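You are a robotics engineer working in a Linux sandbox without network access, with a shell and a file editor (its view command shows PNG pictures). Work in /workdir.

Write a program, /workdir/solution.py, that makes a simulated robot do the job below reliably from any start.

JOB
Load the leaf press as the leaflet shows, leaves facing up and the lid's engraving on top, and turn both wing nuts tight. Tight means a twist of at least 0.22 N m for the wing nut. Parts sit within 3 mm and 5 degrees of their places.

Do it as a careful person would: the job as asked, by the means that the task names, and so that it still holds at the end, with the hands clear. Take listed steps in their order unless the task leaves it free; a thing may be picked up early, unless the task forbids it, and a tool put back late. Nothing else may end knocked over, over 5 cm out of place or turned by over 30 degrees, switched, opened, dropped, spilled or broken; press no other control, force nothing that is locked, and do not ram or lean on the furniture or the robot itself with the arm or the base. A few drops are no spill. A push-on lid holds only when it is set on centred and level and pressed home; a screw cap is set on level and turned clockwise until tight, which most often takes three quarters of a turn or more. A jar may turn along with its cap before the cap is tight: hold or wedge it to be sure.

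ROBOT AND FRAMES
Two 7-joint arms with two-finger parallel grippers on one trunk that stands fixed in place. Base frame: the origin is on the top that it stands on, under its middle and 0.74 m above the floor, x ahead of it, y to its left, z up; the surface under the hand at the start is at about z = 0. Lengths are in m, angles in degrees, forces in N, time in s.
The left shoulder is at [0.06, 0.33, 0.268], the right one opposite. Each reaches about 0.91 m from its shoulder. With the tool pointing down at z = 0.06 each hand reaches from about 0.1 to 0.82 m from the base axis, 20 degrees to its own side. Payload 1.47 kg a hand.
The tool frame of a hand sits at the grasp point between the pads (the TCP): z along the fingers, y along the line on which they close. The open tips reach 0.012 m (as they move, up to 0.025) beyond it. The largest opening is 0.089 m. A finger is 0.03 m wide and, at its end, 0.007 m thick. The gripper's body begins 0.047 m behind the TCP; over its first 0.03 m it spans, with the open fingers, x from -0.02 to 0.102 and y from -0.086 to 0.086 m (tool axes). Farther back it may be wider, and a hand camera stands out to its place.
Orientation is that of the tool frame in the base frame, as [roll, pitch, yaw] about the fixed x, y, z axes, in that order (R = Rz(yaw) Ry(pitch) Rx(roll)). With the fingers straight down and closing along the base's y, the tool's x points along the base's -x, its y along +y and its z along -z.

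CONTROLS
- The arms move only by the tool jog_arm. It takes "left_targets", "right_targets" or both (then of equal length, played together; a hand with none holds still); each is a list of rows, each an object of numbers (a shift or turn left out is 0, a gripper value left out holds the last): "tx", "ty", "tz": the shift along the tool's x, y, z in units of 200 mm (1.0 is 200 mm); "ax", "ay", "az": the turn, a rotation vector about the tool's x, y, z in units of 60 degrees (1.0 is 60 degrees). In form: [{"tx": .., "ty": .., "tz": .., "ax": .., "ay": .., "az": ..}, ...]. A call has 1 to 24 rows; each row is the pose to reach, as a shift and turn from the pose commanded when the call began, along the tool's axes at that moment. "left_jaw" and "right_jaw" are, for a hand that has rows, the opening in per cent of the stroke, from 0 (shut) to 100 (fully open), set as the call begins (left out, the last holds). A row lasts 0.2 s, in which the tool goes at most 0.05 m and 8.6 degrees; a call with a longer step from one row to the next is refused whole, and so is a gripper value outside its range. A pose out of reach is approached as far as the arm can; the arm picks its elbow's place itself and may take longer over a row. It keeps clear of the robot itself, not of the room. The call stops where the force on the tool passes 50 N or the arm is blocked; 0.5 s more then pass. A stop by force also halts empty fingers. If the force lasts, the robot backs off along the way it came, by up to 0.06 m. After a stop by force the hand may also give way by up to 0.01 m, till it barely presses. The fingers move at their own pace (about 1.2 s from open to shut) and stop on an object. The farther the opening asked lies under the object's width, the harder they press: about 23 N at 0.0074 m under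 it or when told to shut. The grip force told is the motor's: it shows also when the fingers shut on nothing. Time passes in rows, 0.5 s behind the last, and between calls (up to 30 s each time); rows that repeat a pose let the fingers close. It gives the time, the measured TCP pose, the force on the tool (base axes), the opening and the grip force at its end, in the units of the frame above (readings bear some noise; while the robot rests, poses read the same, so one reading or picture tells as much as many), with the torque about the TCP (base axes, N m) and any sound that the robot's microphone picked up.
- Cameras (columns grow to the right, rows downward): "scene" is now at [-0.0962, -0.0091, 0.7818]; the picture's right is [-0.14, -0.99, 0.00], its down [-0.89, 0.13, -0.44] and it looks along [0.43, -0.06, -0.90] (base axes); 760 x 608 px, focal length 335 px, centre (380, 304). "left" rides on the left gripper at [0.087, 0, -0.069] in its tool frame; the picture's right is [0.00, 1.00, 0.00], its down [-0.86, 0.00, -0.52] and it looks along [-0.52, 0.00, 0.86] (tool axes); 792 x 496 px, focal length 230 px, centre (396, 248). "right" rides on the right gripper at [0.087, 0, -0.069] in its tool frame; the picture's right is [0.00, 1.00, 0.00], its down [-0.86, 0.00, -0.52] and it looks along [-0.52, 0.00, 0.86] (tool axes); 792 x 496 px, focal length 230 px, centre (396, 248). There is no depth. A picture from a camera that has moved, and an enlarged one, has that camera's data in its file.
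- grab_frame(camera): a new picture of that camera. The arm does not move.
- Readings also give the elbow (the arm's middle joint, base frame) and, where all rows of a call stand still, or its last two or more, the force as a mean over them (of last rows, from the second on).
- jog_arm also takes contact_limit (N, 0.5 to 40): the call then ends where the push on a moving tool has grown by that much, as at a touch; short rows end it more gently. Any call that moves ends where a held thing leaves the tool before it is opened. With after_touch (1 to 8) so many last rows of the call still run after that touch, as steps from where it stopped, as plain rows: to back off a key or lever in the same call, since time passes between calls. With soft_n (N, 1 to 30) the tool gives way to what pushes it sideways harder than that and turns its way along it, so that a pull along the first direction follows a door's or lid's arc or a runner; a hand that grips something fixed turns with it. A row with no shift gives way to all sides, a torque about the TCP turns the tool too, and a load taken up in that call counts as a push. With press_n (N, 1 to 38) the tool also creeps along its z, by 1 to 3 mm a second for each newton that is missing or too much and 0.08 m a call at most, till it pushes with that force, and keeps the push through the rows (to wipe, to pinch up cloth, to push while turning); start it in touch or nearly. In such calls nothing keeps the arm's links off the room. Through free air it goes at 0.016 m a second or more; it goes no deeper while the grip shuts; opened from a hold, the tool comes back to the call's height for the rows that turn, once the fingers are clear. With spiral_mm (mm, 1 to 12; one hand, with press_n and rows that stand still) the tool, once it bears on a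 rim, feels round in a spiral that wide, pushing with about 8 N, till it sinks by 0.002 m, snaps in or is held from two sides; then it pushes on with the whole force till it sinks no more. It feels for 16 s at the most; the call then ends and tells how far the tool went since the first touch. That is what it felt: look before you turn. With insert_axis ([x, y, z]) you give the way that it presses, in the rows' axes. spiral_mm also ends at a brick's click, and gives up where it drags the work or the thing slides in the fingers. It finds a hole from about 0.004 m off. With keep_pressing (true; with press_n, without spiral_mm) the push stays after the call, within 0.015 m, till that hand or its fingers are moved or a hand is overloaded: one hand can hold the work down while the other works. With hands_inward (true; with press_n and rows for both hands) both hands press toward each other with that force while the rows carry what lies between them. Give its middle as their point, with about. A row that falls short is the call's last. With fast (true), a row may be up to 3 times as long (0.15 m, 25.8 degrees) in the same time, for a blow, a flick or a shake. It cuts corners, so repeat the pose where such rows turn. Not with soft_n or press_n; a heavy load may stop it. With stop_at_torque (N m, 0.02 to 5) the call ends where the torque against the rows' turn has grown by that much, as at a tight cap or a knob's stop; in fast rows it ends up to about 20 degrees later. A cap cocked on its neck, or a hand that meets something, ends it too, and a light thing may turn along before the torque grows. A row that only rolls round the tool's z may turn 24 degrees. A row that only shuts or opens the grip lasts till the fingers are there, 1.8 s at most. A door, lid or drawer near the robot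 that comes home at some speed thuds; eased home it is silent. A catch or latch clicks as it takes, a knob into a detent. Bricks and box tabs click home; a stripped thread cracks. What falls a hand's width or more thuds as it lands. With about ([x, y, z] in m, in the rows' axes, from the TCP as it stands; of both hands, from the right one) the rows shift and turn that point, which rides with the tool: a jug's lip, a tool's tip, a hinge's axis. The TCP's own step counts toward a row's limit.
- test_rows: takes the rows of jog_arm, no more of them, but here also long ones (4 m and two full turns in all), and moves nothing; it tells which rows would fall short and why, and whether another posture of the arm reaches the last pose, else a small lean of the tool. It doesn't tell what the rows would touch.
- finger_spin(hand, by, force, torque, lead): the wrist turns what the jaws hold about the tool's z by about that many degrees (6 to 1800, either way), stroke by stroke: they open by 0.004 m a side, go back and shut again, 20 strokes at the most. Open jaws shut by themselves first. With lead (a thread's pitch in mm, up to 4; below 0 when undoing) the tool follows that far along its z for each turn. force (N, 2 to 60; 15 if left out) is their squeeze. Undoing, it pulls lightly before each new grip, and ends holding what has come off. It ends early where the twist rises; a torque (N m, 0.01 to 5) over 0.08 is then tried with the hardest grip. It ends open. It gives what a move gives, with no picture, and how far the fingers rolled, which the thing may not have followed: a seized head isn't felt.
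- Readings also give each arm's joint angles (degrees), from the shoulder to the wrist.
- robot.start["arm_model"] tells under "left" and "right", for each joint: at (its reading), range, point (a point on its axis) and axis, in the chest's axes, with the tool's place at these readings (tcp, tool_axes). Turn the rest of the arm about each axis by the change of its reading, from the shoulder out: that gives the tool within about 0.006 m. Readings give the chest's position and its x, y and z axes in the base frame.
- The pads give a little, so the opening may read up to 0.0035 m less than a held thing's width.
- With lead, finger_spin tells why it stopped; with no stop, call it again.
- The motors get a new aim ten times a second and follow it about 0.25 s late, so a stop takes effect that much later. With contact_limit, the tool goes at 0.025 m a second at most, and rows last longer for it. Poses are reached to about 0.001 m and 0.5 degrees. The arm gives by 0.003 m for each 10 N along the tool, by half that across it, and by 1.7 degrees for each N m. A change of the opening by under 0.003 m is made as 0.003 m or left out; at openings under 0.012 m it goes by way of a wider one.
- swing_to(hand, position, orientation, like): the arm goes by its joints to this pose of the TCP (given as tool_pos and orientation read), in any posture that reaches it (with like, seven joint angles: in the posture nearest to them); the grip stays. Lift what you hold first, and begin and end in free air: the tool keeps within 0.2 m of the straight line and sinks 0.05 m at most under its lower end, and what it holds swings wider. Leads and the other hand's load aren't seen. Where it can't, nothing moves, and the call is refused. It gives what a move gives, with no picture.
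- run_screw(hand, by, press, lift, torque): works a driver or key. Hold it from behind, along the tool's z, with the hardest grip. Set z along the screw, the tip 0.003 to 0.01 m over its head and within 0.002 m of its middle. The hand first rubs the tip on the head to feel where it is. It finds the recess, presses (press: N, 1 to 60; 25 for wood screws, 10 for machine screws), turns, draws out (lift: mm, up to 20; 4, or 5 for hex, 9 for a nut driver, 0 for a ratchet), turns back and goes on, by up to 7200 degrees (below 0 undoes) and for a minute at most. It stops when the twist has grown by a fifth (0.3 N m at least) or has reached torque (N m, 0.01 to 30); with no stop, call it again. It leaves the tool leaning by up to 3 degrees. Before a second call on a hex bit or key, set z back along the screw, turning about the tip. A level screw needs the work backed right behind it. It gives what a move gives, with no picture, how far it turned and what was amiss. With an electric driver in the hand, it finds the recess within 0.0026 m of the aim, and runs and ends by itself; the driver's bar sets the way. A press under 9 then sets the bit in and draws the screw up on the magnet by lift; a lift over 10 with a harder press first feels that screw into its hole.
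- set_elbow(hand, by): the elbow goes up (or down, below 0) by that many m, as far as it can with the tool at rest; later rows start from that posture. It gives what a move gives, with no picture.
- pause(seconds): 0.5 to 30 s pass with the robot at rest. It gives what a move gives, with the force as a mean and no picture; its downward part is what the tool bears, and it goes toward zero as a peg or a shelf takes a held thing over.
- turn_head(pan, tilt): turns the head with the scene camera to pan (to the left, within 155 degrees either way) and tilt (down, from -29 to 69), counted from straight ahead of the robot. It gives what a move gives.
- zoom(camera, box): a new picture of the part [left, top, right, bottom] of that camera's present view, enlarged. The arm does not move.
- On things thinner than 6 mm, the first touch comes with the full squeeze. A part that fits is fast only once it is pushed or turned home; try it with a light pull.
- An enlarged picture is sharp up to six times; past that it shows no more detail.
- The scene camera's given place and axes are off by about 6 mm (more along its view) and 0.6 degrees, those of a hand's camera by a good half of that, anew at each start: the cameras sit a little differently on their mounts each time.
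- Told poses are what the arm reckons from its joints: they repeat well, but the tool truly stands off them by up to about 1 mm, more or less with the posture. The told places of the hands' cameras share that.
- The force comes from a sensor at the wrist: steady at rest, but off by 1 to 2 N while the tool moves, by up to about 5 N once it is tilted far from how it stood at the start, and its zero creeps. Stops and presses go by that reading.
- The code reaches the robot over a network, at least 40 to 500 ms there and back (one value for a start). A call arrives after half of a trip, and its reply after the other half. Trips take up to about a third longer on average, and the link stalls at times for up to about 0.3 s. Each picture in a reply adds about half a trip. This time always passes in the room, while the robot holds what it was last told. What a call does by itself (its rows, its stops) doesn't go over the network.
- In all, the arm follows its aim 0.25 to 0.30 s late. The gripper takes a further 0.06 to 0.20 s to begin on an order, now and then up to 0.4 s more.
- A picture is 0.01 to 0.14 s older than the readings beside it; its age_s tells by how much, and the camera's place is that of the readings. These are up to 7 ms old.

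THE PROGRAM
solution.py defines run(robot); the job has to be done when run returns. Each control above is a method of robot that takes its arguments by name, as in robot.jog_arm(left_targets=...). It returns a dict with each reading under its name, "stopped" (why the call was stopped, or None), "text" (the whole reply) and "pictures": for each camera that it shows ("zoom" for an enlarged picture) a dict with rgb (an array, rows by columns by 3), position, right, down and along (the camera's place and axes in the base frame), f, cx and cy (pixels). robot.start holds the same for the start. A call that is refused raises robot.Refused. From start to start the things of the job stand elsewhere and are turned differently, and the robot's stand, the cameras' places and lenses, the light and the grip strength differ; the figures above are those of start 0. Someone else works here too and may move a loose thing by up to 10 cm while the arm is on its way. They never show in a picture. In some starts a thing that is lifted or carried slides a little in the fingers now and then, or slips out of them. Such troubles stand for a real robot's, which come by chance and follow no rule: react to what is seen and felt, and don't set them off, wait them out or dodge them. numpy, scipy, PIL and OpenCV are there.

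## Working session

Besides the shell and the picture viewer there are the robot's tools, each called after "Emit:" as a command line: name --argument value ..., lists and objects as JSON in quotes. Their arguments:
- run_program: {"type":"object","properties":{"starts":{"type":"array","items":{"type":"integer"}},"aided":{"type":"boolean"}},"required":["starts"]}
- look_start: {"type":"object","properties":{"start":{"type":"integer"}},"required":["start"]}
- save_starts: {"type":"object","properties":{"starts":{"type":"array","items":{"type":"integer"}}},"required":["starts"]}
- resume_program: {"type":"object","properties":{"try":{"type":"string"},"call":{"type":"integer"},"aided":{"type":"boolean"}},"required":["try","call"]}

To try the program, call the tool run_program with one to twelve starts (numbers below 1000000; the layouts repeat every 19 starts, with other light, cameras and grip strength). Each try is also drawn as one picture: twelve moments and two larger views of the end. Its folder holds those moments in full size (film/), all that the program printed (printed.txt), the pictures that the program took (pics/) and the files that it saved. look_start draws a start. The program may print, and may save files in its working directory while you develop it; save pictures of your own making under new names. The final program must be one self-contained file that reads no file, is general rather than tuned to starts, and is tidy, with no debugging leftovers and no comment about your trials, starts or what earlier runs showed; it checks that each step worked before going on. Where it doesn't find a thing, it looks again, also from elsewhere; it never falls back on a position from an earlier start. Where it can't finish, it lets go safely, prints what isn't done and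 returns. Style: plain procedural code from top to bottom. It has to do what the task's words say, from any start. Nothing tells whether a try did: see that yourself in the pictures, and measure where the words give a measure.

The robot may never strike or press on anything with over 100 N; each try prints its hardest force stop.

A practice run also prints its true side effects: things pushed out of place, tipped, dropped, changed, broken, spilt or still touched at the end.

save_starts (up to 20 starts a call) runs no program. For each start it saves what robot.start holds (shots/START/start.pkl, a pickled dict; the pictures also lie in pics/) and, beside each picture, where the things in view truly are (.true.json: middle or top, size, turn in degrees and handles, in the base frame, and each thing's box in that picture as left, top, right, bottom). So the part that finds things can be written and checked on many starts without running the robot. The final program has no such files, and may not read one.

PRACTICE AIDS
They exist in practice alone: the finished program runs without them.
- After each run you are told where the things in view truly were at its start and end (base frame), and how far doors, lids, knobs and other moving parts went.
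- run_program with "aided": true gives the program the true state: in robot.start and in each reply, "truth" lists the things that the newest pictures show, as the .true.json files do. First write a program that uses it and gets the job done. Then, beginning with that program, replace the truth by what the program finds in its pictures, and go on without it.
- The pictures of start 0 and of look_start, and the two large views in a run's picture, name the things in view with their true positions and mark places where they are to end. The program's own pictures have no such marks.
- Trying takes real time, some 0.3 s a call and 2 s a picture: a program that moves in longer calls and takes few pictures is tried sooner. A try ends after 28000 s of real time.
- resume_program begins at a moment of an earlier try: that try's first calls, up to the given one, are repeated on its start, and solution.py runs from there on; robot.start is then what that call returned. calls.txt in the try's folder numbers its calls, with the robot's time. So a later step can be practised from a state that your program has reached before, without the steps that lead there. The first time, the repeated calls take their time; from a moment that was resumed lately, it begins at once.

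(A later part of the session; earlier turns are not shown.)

View /workdir/my/m.png

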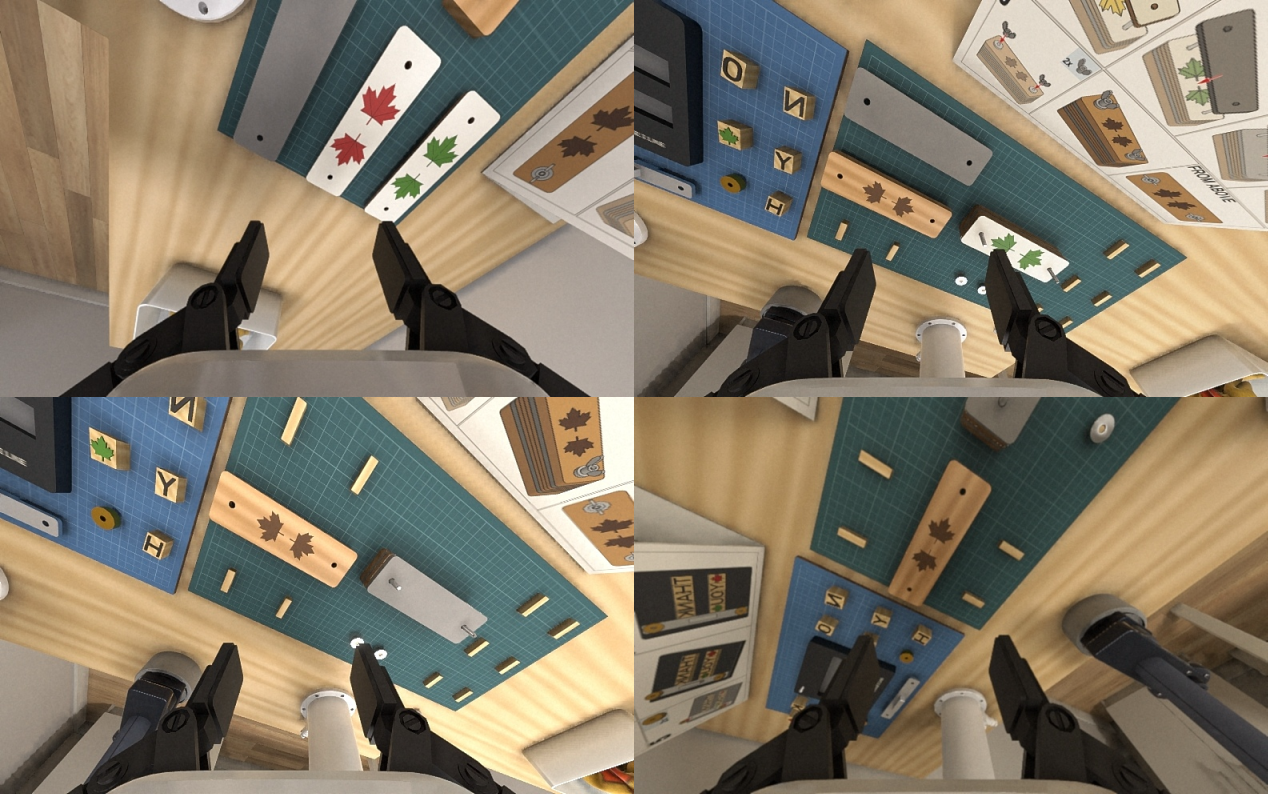

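```bash
cd /workdir/my; wc -l parts/*.py; cat build.sh; cat dev.py; cat parts/a_head.py parts/b_pics.py parts/c_plates.py
```

```text
   57 parts/a_head.py
   57 parts/b_pics.py
   93 parts/c_plates.py
   98 parts/d_edges.py
   73 parts/e_nuts.py
   49 parts/f_round.py
  272 parts/g_move.py
  255 parts/h_stock.py
  216 parts/i_handle.py
  356 parts/j_job.py
 1526 total
#!/bin/bash
cd /workdir/my; cat parts/*.py > ../solution.py
for f in "$@"; do cat $f >> ../solution.py; done
python -m pyflakes ../solution.py 2>/dev/null; python -c "import ast;ast.parse(open('/workdir/solution.py').read())"; wc -l ../solution.py


# ======== development wrapper (not part of the program)
import pickle as _pk, time as _t, traceback as _tb
_L=open('trace.txt','w',buffering=1); _P=[]; _TR={}; _D=[0]; _N=[0]; _NOW=[0]
np.set_printoptions(precision=4,suppress=True,linewidth=200)
def _w(*a): _L.write(f"{_N[0]:4d} {_NOW[0]:6.1f} "+'  '*_D[0]+' '.join(map(str,a))+'\n')
_C=open('calls2.txt','w',buffering=1)
class _Proxy:
    def __init__(s,r): s._r=r; s.start=r.start; s.Refused=r.Refused
    def __getattr__(s,n):
        def f(**k):
            _N[0]+=1
            try: r=getattr(s._r,n)(**k)
            except s._r.Refused as e: _w('REFUSED',n,e); raise
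            _NOW[0]=r.get('time',_NOW[0])
            h=k.get('hand') or k.get('camera') or ('right' if 'right_targets' in k else 'left')
            if n in('grab_frame','zoom'):
                c=dict(list(r['pictures'].values())[0]); c['png']=cv2.imencode('.jpg',c.pop('rgb'),[1,96])[1]; c['tag']=h+':'+n; c['call']=_N[0]
                c['S']={k:v for k,v in state.items() if k.startswith(('left_','right_'))}; c['truth']=r.get('truth'); c['gain']=state['gain'][h].copy(); c['mount']=state['mount'][h].copy(); c['camera']=state['camera'][h]; c['tw']=state.get('table_warmth'); _P.append(c)
                if r.get('truth'): _TR['now']=r['truth']
            elif n=='test_rows': _C.write(f"{_N[0]} test {h} {r['text'][:200]}\n")
            else:
                snd=[l for l in r['text'].split('\n') if 'sound' in l or 'heard' in l]
                _C.write(f"{_N[0]} {r['time']} {n} {h} n{len(k.get(h+'_targets',[]))} { {a:b for a,b in k.items() if 'targets' not in a and n=='jog_arm'} } {np.round(np.array(r[h+'_tool_pos'])*1e3,1).tolist()} {r[h+'_orientation']} F{r[h+'_ft_force']} T{r[h+'_wrist_torque'][2]} o{r[h+'_opening']} g{r[h+'_gripper_force']} J{np.round(r[h+'_joint angles']).astype(int).tolist()} {r['stopped'] or ''} {snd or ''}\n")
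                if snd: _w('SOUND',snd)
                if r['stopped'] and 'contact_limit' not in k: _w('STOP',r['stopped'])
            return r
        return f
_NM={'base':'press base','nut':'wing nut','washer':'washer','lid':'lid','felt':'felt','red':'red leaf blotter','green':'green leaf blotter','yellow':'yellow leaf blotter'}
def _err(t):
    T=[u for u in _TR.get('now',[]) if _NM[t['kind']] in u['name']]
    s=f"{t['kind']} {np.round(t['at']*1e3,1)} yaw {heading(t['axes'][:,0]):.1f} lean {lean_of(t):.1f}"
    if not T: return s
    u=min(T,key=lambda u:np.hypot(*(u['centre'][:2]-t['at'][:2])))
    return s+f" | err {np.round((t['at']-u['centre'])[:2]*1e3,1)} yaw {wrap(heading(t['axes'][:,0])-u['yaw'],180):.1f} tilt {u['tilt']} z {u['foot_top_z']}"
def _hook(name,post=None,enter=True):
    f=globals()[name]
    def g(*a,**k):
        short=[x if isinstance(x,(str,int)) else x.get('kind','') if isinstance(x,dict) else '' for x in a]
        if enter: _w('>',name,*[x for x in short if x!=''])
        _D[0]+=enter
        try: r=f(*a,**k)
        except Trouble as e:
            if not getattr(e,'told',0): _w('!!',name,e); e.told=1
            raise
        finally: _D[0]-=enter
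        if post: 
            x=post(r,*a)
            if x: _w('=',name,x)
        return r
    globals()[name]=g
for _n in 'prepare load_layer load_washer load_nut move_press move_nut stand_up start_nut run_down recover'.split(): _hook(_n)
_hook('examine',lambda r,h,t:h[0]+' '+_err(t),False)
_hook('calibrate',lambda r,*a:f"q {r:.2f} {np.round(state['mount'][a[0][0]['hand']][:3]*1e3,1)} mad {state['dbg'][1]*1e3:.2f}",False)
_hook('find_bolt',lambda r,v,near,h:f"{None if r is None else np.round((r-near)[:2]*1e3,2)} s {state['dbg']:.2f}",False)
_hook('fit_nut',lambda r,*a:f"score {r['score']:.0f} "+_err(r),False)
_hook('find_leaflet',lambda r,*a:f"{r['at']} {heading(r['axes'][:,0]):.1f} board {state['board']['at']} {heading(state['board']['axes'][:,0]):.1f}",False)
_hook('sightings',lambda r,v,k:k+' '+' '.join(f"{np.round(t['at']*1e3).astype(int).tolist()}:{t['score']:.2f}" for t in r[:5]),False)
_hook('measure_held_plate',lambda r,*a:f"{np.round(state['held']['at']*1e3,2)} {np.round(Rotation.from_matrix(state['held']['axes']@turn('y',180)).as_euler('xyz',degrees=True),2)}",False)
_hook('pick',lambda r,h,t,g:f"{h[0]} {t['kind']} {np.round(state['held']['at']*1e3,1)} yaw {yaw_of(tool(h)):.0f} lean {180-lean_of(tool(h)):.0f} o {state[h+'_opening']} g {state[h+'_gripper_force']}",False)
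_hook('slip_over_bolts',lambda r,h,p:f"at {np.round((held_thing()['at']-p['at'])*1e3,1)}",False)
_hook('low_carry',lambda r,*a:f"{r:.3f}",False)
_hook('washer_in_view',lambda r,h,p:f"{None if r is None else np.round((r['at']-p)*1e3,1)}",False)
_hook('support',lambda r,*a:f'{r:.2f}',False)
_fo=fit_outline
def fit_outline(*a,**k):
    r=_fo(*a,**k); _C.write(f"   fit {np.round(r['at']*1e3,1)} lean {lean_of(r):.1f} sup {r['support']:.2f}\n"); return r
_persist=persist
def persist(step,*a):
    _pk.dump({k:v for k,v in state.items() if k not in('robot','pictures','dbg')},open(f'state_{_N[0]}.pkl','wb'))
    return _persist(step,*a)
_run=run
def run(robot):
    t0=_t.time()
    try: (globals().get('_main') or _run)(_Proxy(robot))
    except BaseException: _w(_tb.format_exc()); raise
    finally: _w('END real',round(_t.time()-t0),'cpu',round(_t.process_time())); _pk.dump(_P,open('log.pkl','wb'))
"""Load the leaf press as its leaflet shows and turn both wing nuts tight."""
import cv2
import numpy as np
from scipy.ndimage import gaussian_filter, gaussian_filter1d, maximum_filter
from scipy.optimize import least_squares
from scipy.spatial import KDTree
from scipy.spatial.transform import Rotation

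LAYERS = ["felt", "red", "yellow", "green", "felt", "lid"]
THICK = {"base": 0.015, "felt": 0.006, "red": 0.005, "yellow": 0.005, "green": 0.005, "lid": 0.012}
LENGTH, WIDTH = 0.180, 0.054
BOLT_SPACING, BOLT_HEIGHT = 0.140, 0.064
BOARD_LENGTH, BOARD_WIDTH, BOARD_TOP, RISER_TOP = 0.615, 0.300, 0.009, 0.021
WASHER_SIZE, WASHER_THICK = 0.022, 0.004
NUT_SPAN, NUT_HEIGHT, HUB_RADIUS, HUB_HEIGHT = 0.0356, 0.019, 0.00665, 0.0094
WING = np.array([(5.6, 2.6), (12, 4.3), (17.5, 10.9), (17.8, 12.2), (17.2, 17.2), (15.6, 19), (12, 19), (5.6, 9.4)]) / 1000
SIDE = {"left": 1, "right": -1}
SHOULDER = {"left": np.array([0.06, 0.33]), "right": np.array([0.06, -0.33])}
FULL_OPENING, CARRY_HEIGHT = 0.089, 0.13
NUT_GRIP_HEIGHT = 0.0272  # of the TCP over an upright nut's middle: the fingertips stay just above the hub
PRESS_DOWN, TIGHT = 18, 0.35  # N while turning a nut, and the N m at which to stop
UP = np.array([0.0, 0.0, 1.0])

state = {}  # the robot, its newest readings and what has been measured


# ---------------------------------------------------------------- geometry

def turn(axes, angles):
    return Rotation.from_euler(axes, angles, degrees=True).as_matrix()


def heading(vector):
    return np.degrees(np.arctan2(vector[1], vector[0]))


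def wrap(angle, period=360):
    return (angle + period / 2) % period - period / 2


def shifted(thing, step):
    """The thing shifted by step[:3] and turned about its own place by step[3:6], in base axes."""
    return dict(thing, at=thing["at"] + step[:3], axes=Rotation.from_rotvec(step[3:6]).as_matrix() @ thing["axes"])


def from_local(thing, points):
    return thing["at"] + np.asarray(points) @ thing["axes"].T


def to_local(thing, points):
    return (np.asarray(points) - thing["at"]) @ thing["axes"]


def tool(hand):
    return {"at": np.array(state[hand + "_tool_pos"]), "axes": turn("xyz", state[hand + "_orientation"])}


# ---------------------------------------------------------------- pictures

def make_view(hand, picture):
    """A white-balanced picture with the camera's told place; state["mount"] holds the correction to that."""
    rgb = (picture["rgb"] * state["gain"][hand]).astype(np.float32)
    return {"rgb": rgb, "hand": hand, "f": picture["f"], "centre": np.array([picture["cx"], picture["cy"]]),
            "told_at": from_local(tool(hand), state["camera"][hand]),
            "told_axes": np.column_stack([picture["right"], picture["down"], picture["along"]])}


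def camera(view, mount=None):
    mount = state["mount"][view["hand"]] if mount is None else mount
    return {"at": view["told_at"] + view["told_axes"] @ mount[:3],
            "axes": view["told_axes"] @ Rotation.from_rotvec(mount[3:]).as_matrix()}


def project(view, points, mount=None):
    local = to_local(camera(view, mount), points)
    return view["centre"] + view["f"] * local[..., :2] / np.maximum(local[..., 2:], 1e-3)


def sample(view, pixels, past_fingers=False):
    """Colours at a 2-D array of pixel places; NaN outside the picture and where the fingers may be in the way."""
    spots = np.clip(pixels - 0.5, -9, 9999).astype(np.float32)
    colours = cv2.remap(view["rgb"], spots, None, cv2.INTER_LINEAR, borderValue=(np.nan,) * 3)
    if not past_fingers:
        colours[pixels[..., 1] - view["centre"][1] > 0.15 * view["f"]] = np.nan
    return colours


def grid(centre, half, step):
    """Level points round a centre, indexed [x, y]."""
    counts = np.round(np.broadcast_to(half, 2) / step).astype(int)
    x, y = np.meshgrid(*(np.arange(-n, n + 1) * step for n in counts), indexing="ij")
    return centre + np.stack([x, y, 0 * x], -1)


def top_view(views, points):
    """What the views show at a grid of points; later views lie over earlier ones."""
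    picture = np.full(points.shape, np.nan, np.float32)
    for view in views:
        pixels = project(view, points)
        middle = np.array(points.shape[:2]) // 2
        shrink = np.linalg.norm(pixels[tuple(middle)] - pixels[tuple(middle + [0, 1])])
        if shrink > 1.2:
            view = dict(view, rgb=cv2.GaussianBlur(view["rgb"], (0, 0), 0.45 * min(shrink, 12)))
        colours = sample(view, pixels)
        picture = np.where(np.isfinite(colours), colours, picture)
    return picture


def peaks(score, spacing, floor, count):
    """Indices of the highest local maxima, best first."""
    found = np.argwhere((score == maximum_filter(score, spacing)) & (score > floor))
    return [tuple(index) for index in found[np.argsort(-score[tuple(found.T)])][:count]]


# ---------------------------------------------------------------- the board and the plates: base, layers and lid

def ramp(value, low, high):
    return np.nan_to_num(np.clip((value - low) / (high - low), 0, 1))


def colour_masks(picture):
    """Soft masks of the colours that matter. The table, paler than the press, counts half as wood."""
    log = np.log(picture + 5)
    red, green, blue = np.moveaxis(log, -1, 0)
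    masks = {"plain": ramp(np.ptp(log, axis=-1), 0.22, 0.12) * ramp(picture.max(-1), 45, 70),
             "teal": ramp(green - red, 0.1, 0.2) * ramp(blue - green, 0.3, 0.2) * ramp(blue - green, -0.2, -0.1),
             "red": ramp(red - green, 0.45, 0.6),
             "yellow": ramp(green - blue, 0.5, 0.7) * ramp(red - green, 0.0, 0.08),
             "green": ramp(green - blue, 0.15, 0.3) * ramp(green - red, 0.05, 0.15)}
    leaves = np.maximum.reduce([masks["red"], masks["yellow"], masks["green"]])
    masks["paper"] = np.maximum(masks["plain"], cv2.dilate(leaves, np.ones((3, 3))))
    warm = (ramp(red - blue, 0.1, 0.2) + ramp(red - blue - state["table_warmth"], 0.05, 0.13)) / 2
    masks["wood"] = warm * (1 - leaves)
    return masks


def find_plates(views, centre, half):
    """The plates that lie about a centre, at about its height; of each kind the best match comes first."""
    step = 0.002
    points = grid(centre, half, step)
    picture = top_view(views, points)
    masks = dict(colour_masks(picture), light=np.nan_to_num(np.log(picture[..., 0] + 5)))
    shape, size = picture.shape[:2], int(np.hypot(*picture.shape[:2]))
    kinds = {"red": 0.4, "yellow": 0.4, "green": 0.4, "felt": 0.4, "lid": 0.2, "base": 0.17}
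    best = {kind: np.zeros((2, *shape)) for kind in kinds}
    for yaw in range(0, 180, 3):
        warp = cv2.getRotationMatrix2D((shape[1] // 2, shape[0] // 2), -yaw, 1)
        warp[:, 2] += size // 2 - np.array(shape[::-1]) // 2
        turned = {name: cv2.warpAffine(mask.astype(np.float32), warp, (size, size)) for name, mask in masks.items()}

        def means(name, box, offsets, axis=0):
            mean = cv2.blur(turned[name], (round(box[1] / step) | 1, round(box[0] / step) | 1))
            return [np.roll(mean, round(offset / step), axis) for offset in offsets]

        def leaves(name):
            return means(name, (0.014, 0.014), (-0.026, 0.026))

        def filled(name):
            inside = means(name, (0.032, 0.048), (-0.07, -0.035, 0, 0.035, 0.07))
            outside = means(name, (0.006, 0.05), (-0.098, 0.098)) + means(name, (0.17, 0.006), (-0.034, 0.034), 1)
            return np.min(inside, 0) - 0.5 * np.max(outside, 0) - 0.5 * np.mean(outside, 0)

        paper, wood = filled("paper"), filled("wood")
        face = np.min(means("light", (0.01, 0.04), (-0.056, 0.056)), 0)
        engraved = ramp(face - np.max(leaves("light"), 0), 0.1, 0.45)
        scores = {kind: paper * np.min(leaves(kind), 0) for kind in ("red", "yellow", "green")}
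        scores.update(felt=paper * np.min(leaves("plain"), 0) * (face < np.log(185)),
                      lid=wood * engraved, base=wood * (1 - engraved))
        for kind, score in scores.items():
            score = cv2.warpAffine(score.astype(np.float32), warp, shape[::-1], flags=cv2.WARP_INVERSE_MAP | cv2.INTER_LINEAR)
            best[kind][1][score > best[kind][0]] = yaw
            best[kind][0] = np.maximum(best[kind][0], score)
    plates = []
    for kind, floor in kinds.items():
        score, yaw = best[kind]
        for index in peaks(gaussian_filter(score, 0.8), 21, floor, 4):
            if not any(np.all(np.abs(to_local(other, points[index])[:2]) < (0.1, 0.02)) for other in plates):
                plates.append({"kind": kind, "at": points[index], "axes": turn("z", yaw[index]), "score": score[index]})
    return plates


def find_board(views):
    """The teal board, or None. What lies on it counts as board."""
    points = grid(np.array([0.3, -0.17, BOARD_TOP]), (0.26, 0.55), 0.002)
    teal = cv2.morphologyEx((colour_masks(top_view(views, points))["teal"] > 0.5).astype(np.uint8), cv2.MORPH_OPEN, np.ones((4, 4)))
    count, labels, stats, _ = cv2.connectedComponentsWithStats(teal)
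    if count < 2:
        return None
    spots = points[labels == 1 + stats[1:, cv2.CC_STAT_AREA].argmax()]
    middle, size, yaw = cv2.minAreaRect(spots[:, :2].astype(np.float32))
    if abs(max(size) - BOARD_LENGTH) > 0.04 or abs(min(size) - BOARD_WIDTH) > 0.025:
        return None
    return {"at": np.array([*middle, BOARD_TOP]), "axes": turn("z", wrap(yaw, 90))}


def balance_colours(view):
    """Takes the brightest patches on the table for white paper, and notes how warm the table then looks."""
    picture = top_view([view], grid(np.array([0.3, -0.17, RISER_TOP]), (0.17, 0.5), 0.004)).reshape(-1, 3)
    picture = picture[np.isfinite(picture).all(1)]
    low, high = np.percentile(picture[:, 2], [94, 98])
    gain = 230 / np.median(picture[(picture[:, 2] >= low) & (picture[:, 2] <= high)], 0)
    state["gain"][view["hand"]] *= gain
    view["rgb"] *= gain
    warmth = np.log((picture[:, 0] * gain[0] + 5) / (picture[:, 2] * gain[2] + 5))
    state["table_warmth"] = np.median(warmth[warmth > 0.15])
```

```bash
cd /workdir/my; cat parts/d_edges.py parts/e_nuts.py parts/f_round.py
```

```text
# ---------------------------------------------------------------- fitting outlines to edges

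def outline(length, width, holes=False):
    """Points on a rectangle's sides, and on the plates' holes, with their outward normals."""
    rows = []
    for side in (1, -1):
        rows += [(x, side * width / 2, 0, 0, side, 0) for x in np.linspace(0.01 - length / 2, length / 2 - 0.01, 41)]
        rows += [(side * length / 2, y, 0, side, 0, 0) for y in np.linspace(0.009 - width / 2, width / 2 - 0.009, 15)]
        for angle in np.radians(range(0, 360, 20)) if holes else ():
            x, y = np.cos(angle), np.sin(angle)
            rows.append((side * BOLT_SPACING / 2 + 0.00375 * x, 0.00375 * y, 0, -x, -y, 0))
    return np.array(rows, float)


def find_edges(view, thing, shape, reach, mount=None, past_fingers=False):
    """Searches across each outline point for the place where the colour changes most."""
    points, normals = from_local(thing, shape[:, :3]), shape[:, 3:] @ thing["axes"].T
    tangents = np.cross(thing["axes"][:, 2], normals)
    offsets = np.linspace(-1.6 * reach, 1.6 * reach, 65)
    lines = points[:, None] + offsets[:, None] * normals[:, None]
    colours = np.mean([sample(view, project(view, lines + shift * tangents[:, None], mount), past_fingers)
                       for shift in (-0.0006, 0, 0.0006)], 0)
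    pixels, along, across = (project(view, points + 1e-4 * way, mount) for way in (0, tangents, normals))
    direction = (along - pixels)[:, ::-1] * [1, -1]
    direction /= np.linalg.norm(direction, axis=1, keepdims=True) + 1e-9
    scale = np.sum((across - pixels) * direction, 1) * 1e4
    spread = np.clip(max(0.0003, 0.7 / np.median(np.abs(scale))) / (offsets[1] - offsets[0]), 1.5, 6)
    change = np.linalg.norm(gaussian_filter1d(colours, spread, 1, order=1), axis=2)[:, 11:-11] * spread * 2.5
    good = np.isfinite(change).all(1)
    change = np.nan_to_num(change)
    best = change.argmax(1)
    good &= (best > 0) & (best < change.shape[1] - 1) & (change.max(1) > 12)
    before, peak, after = (change[good, best[good] + shift] for shift in (-1, 0, 1))
    found = offsets[11] + (best[good] + (after - before) / (4 * peak - 2 * before - 2 * after + 1e-9)) * (offsets[1] - offsets[0])
    side_shows = np.sum((camera(view, mount)["at"] - points) * normals, 1)[good] > 0
    return {"shape": shape[good], "weight": np.where(side_shows, 0.35, 1.0), "scale": scale[good], "direction": direction[good],
            "pixels": project(view, points[good] + found[:, None] * normals[good], mount)}


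def edge_gaps(view, thing, edges, bloom, mount=None):
    """How far, in metres, the outline lies outside the edges found. Bright things look wider by bloom."""
    pixels = project(view, from_local(thing, edges["shape"][:, :3]), mount)
    return np.sum((pixels - edges["pixels"]) * edges["direction"], 1) / edges["scale"] + bloom


def tempered(gaps, tolerance):
    return np.sign(gaps) * np.sqrt(np.log1p((gaps / tolerance) ** 2))


def fit_outline(views, thing, shape, reaches, leeway, past_fingers=False):
    """Moves a thing, within about its leeway in six coordinates, till its outline lies on the edges in the views."""
    leeway, step = np.r_[leeway, 0.0002], np.zeros(7)
    for reach in reaches:
        found = [find_edges(view, shifted(thing, step * leeway), shape, reach, None, past_fingers) for view in views]

        def gaps(step):
            moved = shifted(thing, step * leeway)
            return np.concatenate([edge_gaps(view, moved, edges, step[6] * leeway[6]) for view, edges in zip(views, found)])

        weight = np.concatenate([edges["weight"] for edges in found])
        step = least_squares(lambda step: np.r_[weight * tempered(gaps(step), reach / 8), step], step, diff_step=None).x
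    return dict(shifted(thing, step * leeway), support=np.sum(np.abs(gaps(step)) < reach / 3) / len(shape) / len(views))


def support(view, plate, shape, reach):
    """The share of a plate's sides or of its ends, whichever is less, at which the view has an edge."""
    edges = find_edges(view, plate, shape, reach)
    on_ends = edges["shape"][np.abs(edge_gaps(view, plate, edges, 0)) < reach / 2, 3] != 0
    return min(np.sum(on_ends) / np.sum(shape[:, 3] != 0), np.sum(~on_ends) / np.sum(shape[:, 3] == 0))


def calibrate(views, plates):
    """Finds how a hand's camera truly sits on its mount from several views of plates at known heights."""
    hand, shape = views[0]["hand"], outline(LENGTH, WIDTH)
    leeway = np.r_[[0.008] * 3, [0.01] * 3, 0.0003, np.tile([0.02, 0.02, 0.1], len(plates))]
    step = np.zeros(len(leeway))

    def unpack(step):
        values = step * leeway
        moved = [shifted(plate, np.array([x, y, 0, 0, 0, yaw])) for plate, (x, y, yaw) in zip(plates, values[7:].reshape(-1, 3))]
        return values[:6], values[6], moved

    stages = [(count, reach) for count in range(1, len(views) + 1) for reach in (0.014 if count < 4 else 0.008, 0.005)]
    for count, reach in stages + [(len(views), 0.003), (len(views), 0.002)]:
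        mount, _, moved = unpack(step)
        found = [(view, index, find_edges(view, plate, shape, reach, mount)) for view in views[:count] for index, plate in enumerate(moved)]
        weight = np.concatenate([edges["weight"] for _, _, edges in found])

        def gaps(step):
            mount, bloom, moved = unpack(step)
            return np.concatenate([edge_gaps(view, moved[index], edges, bloom, mount) for view, index, edges in found])

        step = least_squares(lambda step: np.r_[weight * tempered(gaps(step), reach / 6), step], step, max_nfev=12).x
    state["mount"][hand] = unpack(step)[0]
    state["dbg"] = unpack(step), np.median(np.abs(gaps(step))), len(weight)
    return np.sum(np.abs(gaps(step)) < 0.0006) / len(shape) / len(plates) / len(views)


# ---------------------------------------------------------------- the wing nuts

def nut_surface():
    """Points of a wing nut about its middle (x along the wings, z toward their tips) with normals and areas."""
    rows, step = [], 0.0017
    for side in (1, -1):
        for x in np.arange(HUB_RADIUS + step / 2, NUT_SPAN / 2, step):
            for z in np.arange(step / 2, NUT_HEIGHT, step):
                if cv2.pointPolygonTest((WING * 1e3).astype(np.float32), (x * 1e3, z * 1e3), False) > 0:
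                    rows += [(side * x, face * 0.0015, z, 0, face, 0, step ** 2) for face in (1, -1)]
        for start, end in zip(WING[:-1], WING[1:]):
            length = np.linalg.norm(end - start)
            count = int(length / 0.0025) + 1
            for x, z in start + np.outer((np.arange(count) + 0.5) / count, end - start):
                rows.append((side * x, 0, z, side * (end - start)[1] / length, 0, (start - end)[0] / length, 0.003 * length / count))
    for angle in np.radians(range(9, 360, 18)):
        x, y, arc = np.cos(angle), np.sin(angle), np.radians(18)
        rows += [(HUB_RADIUS * x, HUB_RADIUS * y, part * HUB_HEIGHT, x, y, 0, HUB_RADIUS * arc * HUB_HEIGHT / 4) for part in (0.12, 0.37, 0.63, 0.88)]
        rows += [(r * x, r * y, z, 0, 0, way, r * arc * 0.0018) for r in (0.004, 0.0058) for z, way in ((0, -1), (HUB_HEIGHT, 1))]
    return (np.array(rows) - [0, 0, NUT_HEIGHT / 2, 0, 0, 0, 0]).astype(np.float32)


NUT = nut_surface()


def steel_mask(picture):
    """What is neither as warm as wood nor as cold as the board, like steel that mirrors the ceiling."""
    smooth = cv2.GaussianBlur(picture, (0, 0), 0.8)
    red, green, blue = np.moveaxis(np.log(smooth + 5), -1, 0)
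    return (ramp(red - blue, 0.22, 0.08) * ramp(green - red, 0.23, 0.11) * ramp(smooth.max(-1), 40, 65)).astype(np.float32)


def small_things(mask, step):
    size = round(0.017 / step) | 1
    return cv2.morphologyEx(mask, cv2.MORPH_TOPHAT, cv2.getStructuringElement(cv2.MORPH_ELLIPSE, (size, size)))


def fit_nut(views, near, floors):
    """The pose of the nut near a place, resting between two floor heights, by a random search on close views."""
    step, half = 0.0005, 0.045
    points = grid(near, half, step)
    masks = [small_things(steel_mask(top_view([view], points)), step) for view in views]
    rays = [(near - camera(view)["at"]) / np.linalg.norm(near - camera(view)["at"]) for view in views]
    random = np.random.default_rng(0)

    def score(poses, blurred):
        axes = Rotation.from_rotvec(poses[:, 3:]).as_matrix().astype(np.float32)
        spots = axes @ NUT[:, :3].T + poses[:, :3, None].astype(np.float32)
        normals = axes @ NUT[:, 3:6].T
        total = 0
        for mask, ray in zip(blurred, np.float32(rays)):
            facing = -(ray @ normals)
            area = NUT[:, 6] * np.maximum(facing, 0) * np.clip((ray[2] + 2 * facing * normals[:, 2]) / 0.35, 0, 1)
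            x, y = ((spots[:, axis] - spots[:, 2] * ray[axis] / ray[2] + half) / step for axis in (0, 1))
            total = total + np.sum(area * (cv2.remap(mask, y, x, cv2.INTER_LINEAR) - 0.45), 1)
        lowest = spots[:, 2].min(1) + near[2]
        return total * 1e6 / len(views) - (np.abs(lowest - np.clip(lowest, *floors)) / 0.001) ** 2

    blob = np.mean([gaussian_filter(mask, 0.004 / step) for mask in masks], 0)
    blob *= np.exp(-np.sum((points - near) ** 2, -1) / 0.04 ** 2)
    middle = points[np.unravel_index(blob.argmax(), blob.shape)] - near
    poses = np.c_[middle + random.normal(0, (0.006, 0.006, 0.002), (6000, 3)), Rotation.random(6000, 0).as_rotvec()]
    for blur, spread, keep, copies in [(4, 1.0, 150, 8)] * 4 + [(2, 0.5, 80, 10)] * 5 + [(1, 0.25, 30, 12)] * 6 + [(0.6, 0.1, 10, 25)] * 5:
        scores = score(poses, [gaussian_filter(mask, blur) for mask in masks])
        best = poses[np.argsort(-scores)[:keep]]
        children = np.repeat(best, copies, 0)
        children[:, :3] += random.normal(0, 0.0015 * spread, (len(children), 3))
        jolt = Rotation.from_rotvec(random.normal(0, 0.2 * spread, (len(children), 3)))
        children[:, 3:] = (jolt * Rotation.from_rotvec(children[:, 3:])).as_rotvec()
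        poses = np.r_[best, children]
    return {"kind": "nut", "at": near + best[0, :3], "axes": Rotation.from_rotvec(best[0, 3:]).as_matrix(), "score": scores.max()}


# ---------------------------------------------------------------- bolts and washers

def ring_means(picture, step, inner, outer, offset=(0, 0), sectors=1):
    """For each place, the picture's means over the sectors of a ring round it."""
    count = int((outer + np.abs(offset).max()) / step) + 2
    x, y = (np.mgrid[-count:count + 1, -count:count + 1] * step - np.reshape(offset, (2, 1, 1)))
    radius, sector = np.hypot(x, y), np.floor(np.arctan2(y, x) / 2 / np.pi * sectors) % sectors
    ring = ramp(radius, inner - step / 2, inner + step / 2) * ramp(radius, outer + step / 2, outer - step / 2)
    kernels = [ring * (sector == index) for index in range(sectors)]
    return np.array([cv2.filter2D(picture, -1, (kernel / kernel.sum()).astype(np.float32)) for kernel in kernels])


def find_bolt(view, near, half):
    """A bolt's flat tip near a place, at that height: an even disc that stands out from the chamfer all round."""
    step = 0.00012
    points = grid(near, half + 0.004, step)
    light = np.nan_to_num(np.log(top_view([view], points).mean(2) + 20), nan=4.5).astype(np.float32)
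    inside = ring_means(light, step, 0.0012, 0.0019, sectors=12)
    outside = ring_means(light, step, 0.0021, 0.0026, sectors=12)
    middle = ring_means(light, step, -1, 0.0011)
    uneven = np.concatenate([inside, middle]).std(0)
    score = np.sqrt(np.abs(inside - outside) + 0.005).mean(0) ** 2 - 1.0 * uneven
    score[np.linalg.norm(points - near, axis=2) > half] = -1
    index = np.unravel_index(score.argmax(), score.shape)
    state["dbg"] = score[index]
    return points[index] if score[index] > 0.1 else None


def find_washers(views, centre, half):
    """The washers that lie about a centre, at about its height, best first."""
    step = 0.001 if np.max(half) > 0.05 else 0.0003
    points = grid(centre, half, step)
    steel = steel_mask(top_view(views, points))
    inside = ring_means(steel, step, 0.005, 0.0105, sectors=6)
    outside = ring_means(steel, step, 0.0118, 0.015, sectors=6)
    score = (inside - outside).mean(0) - 0.7 * (inside - outside).std(0)
    return [{"kind": "washer", "at": points[index], "axes": np.eye(3), "score": score[index]}
            for index in peaks(score, round(0.02 / step), 0.25, 6)]


def find_nut_spots(views, centre, half):
    """Places about a centre where a wing nut may lie, best first."""
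    points = grid(centre, half, 0.001)
    steel = small_things(steel_mask(top_view(views, points)), 0.001)
    steel = cv2.morphologyEx(steel, cv2.MORPH_OPEN, cv2.getStructuringElement(cv2.MORPH_ELLIPSE, (5, 5)))
    score = gaussian_filter(steel, 9) * 2 * np.pi * 81
    return [{"kind": "nut", "at": points[index], "axes": np.eye(3), "score": score[index]} for index in peaks(score, 21, 15, 40)]
```

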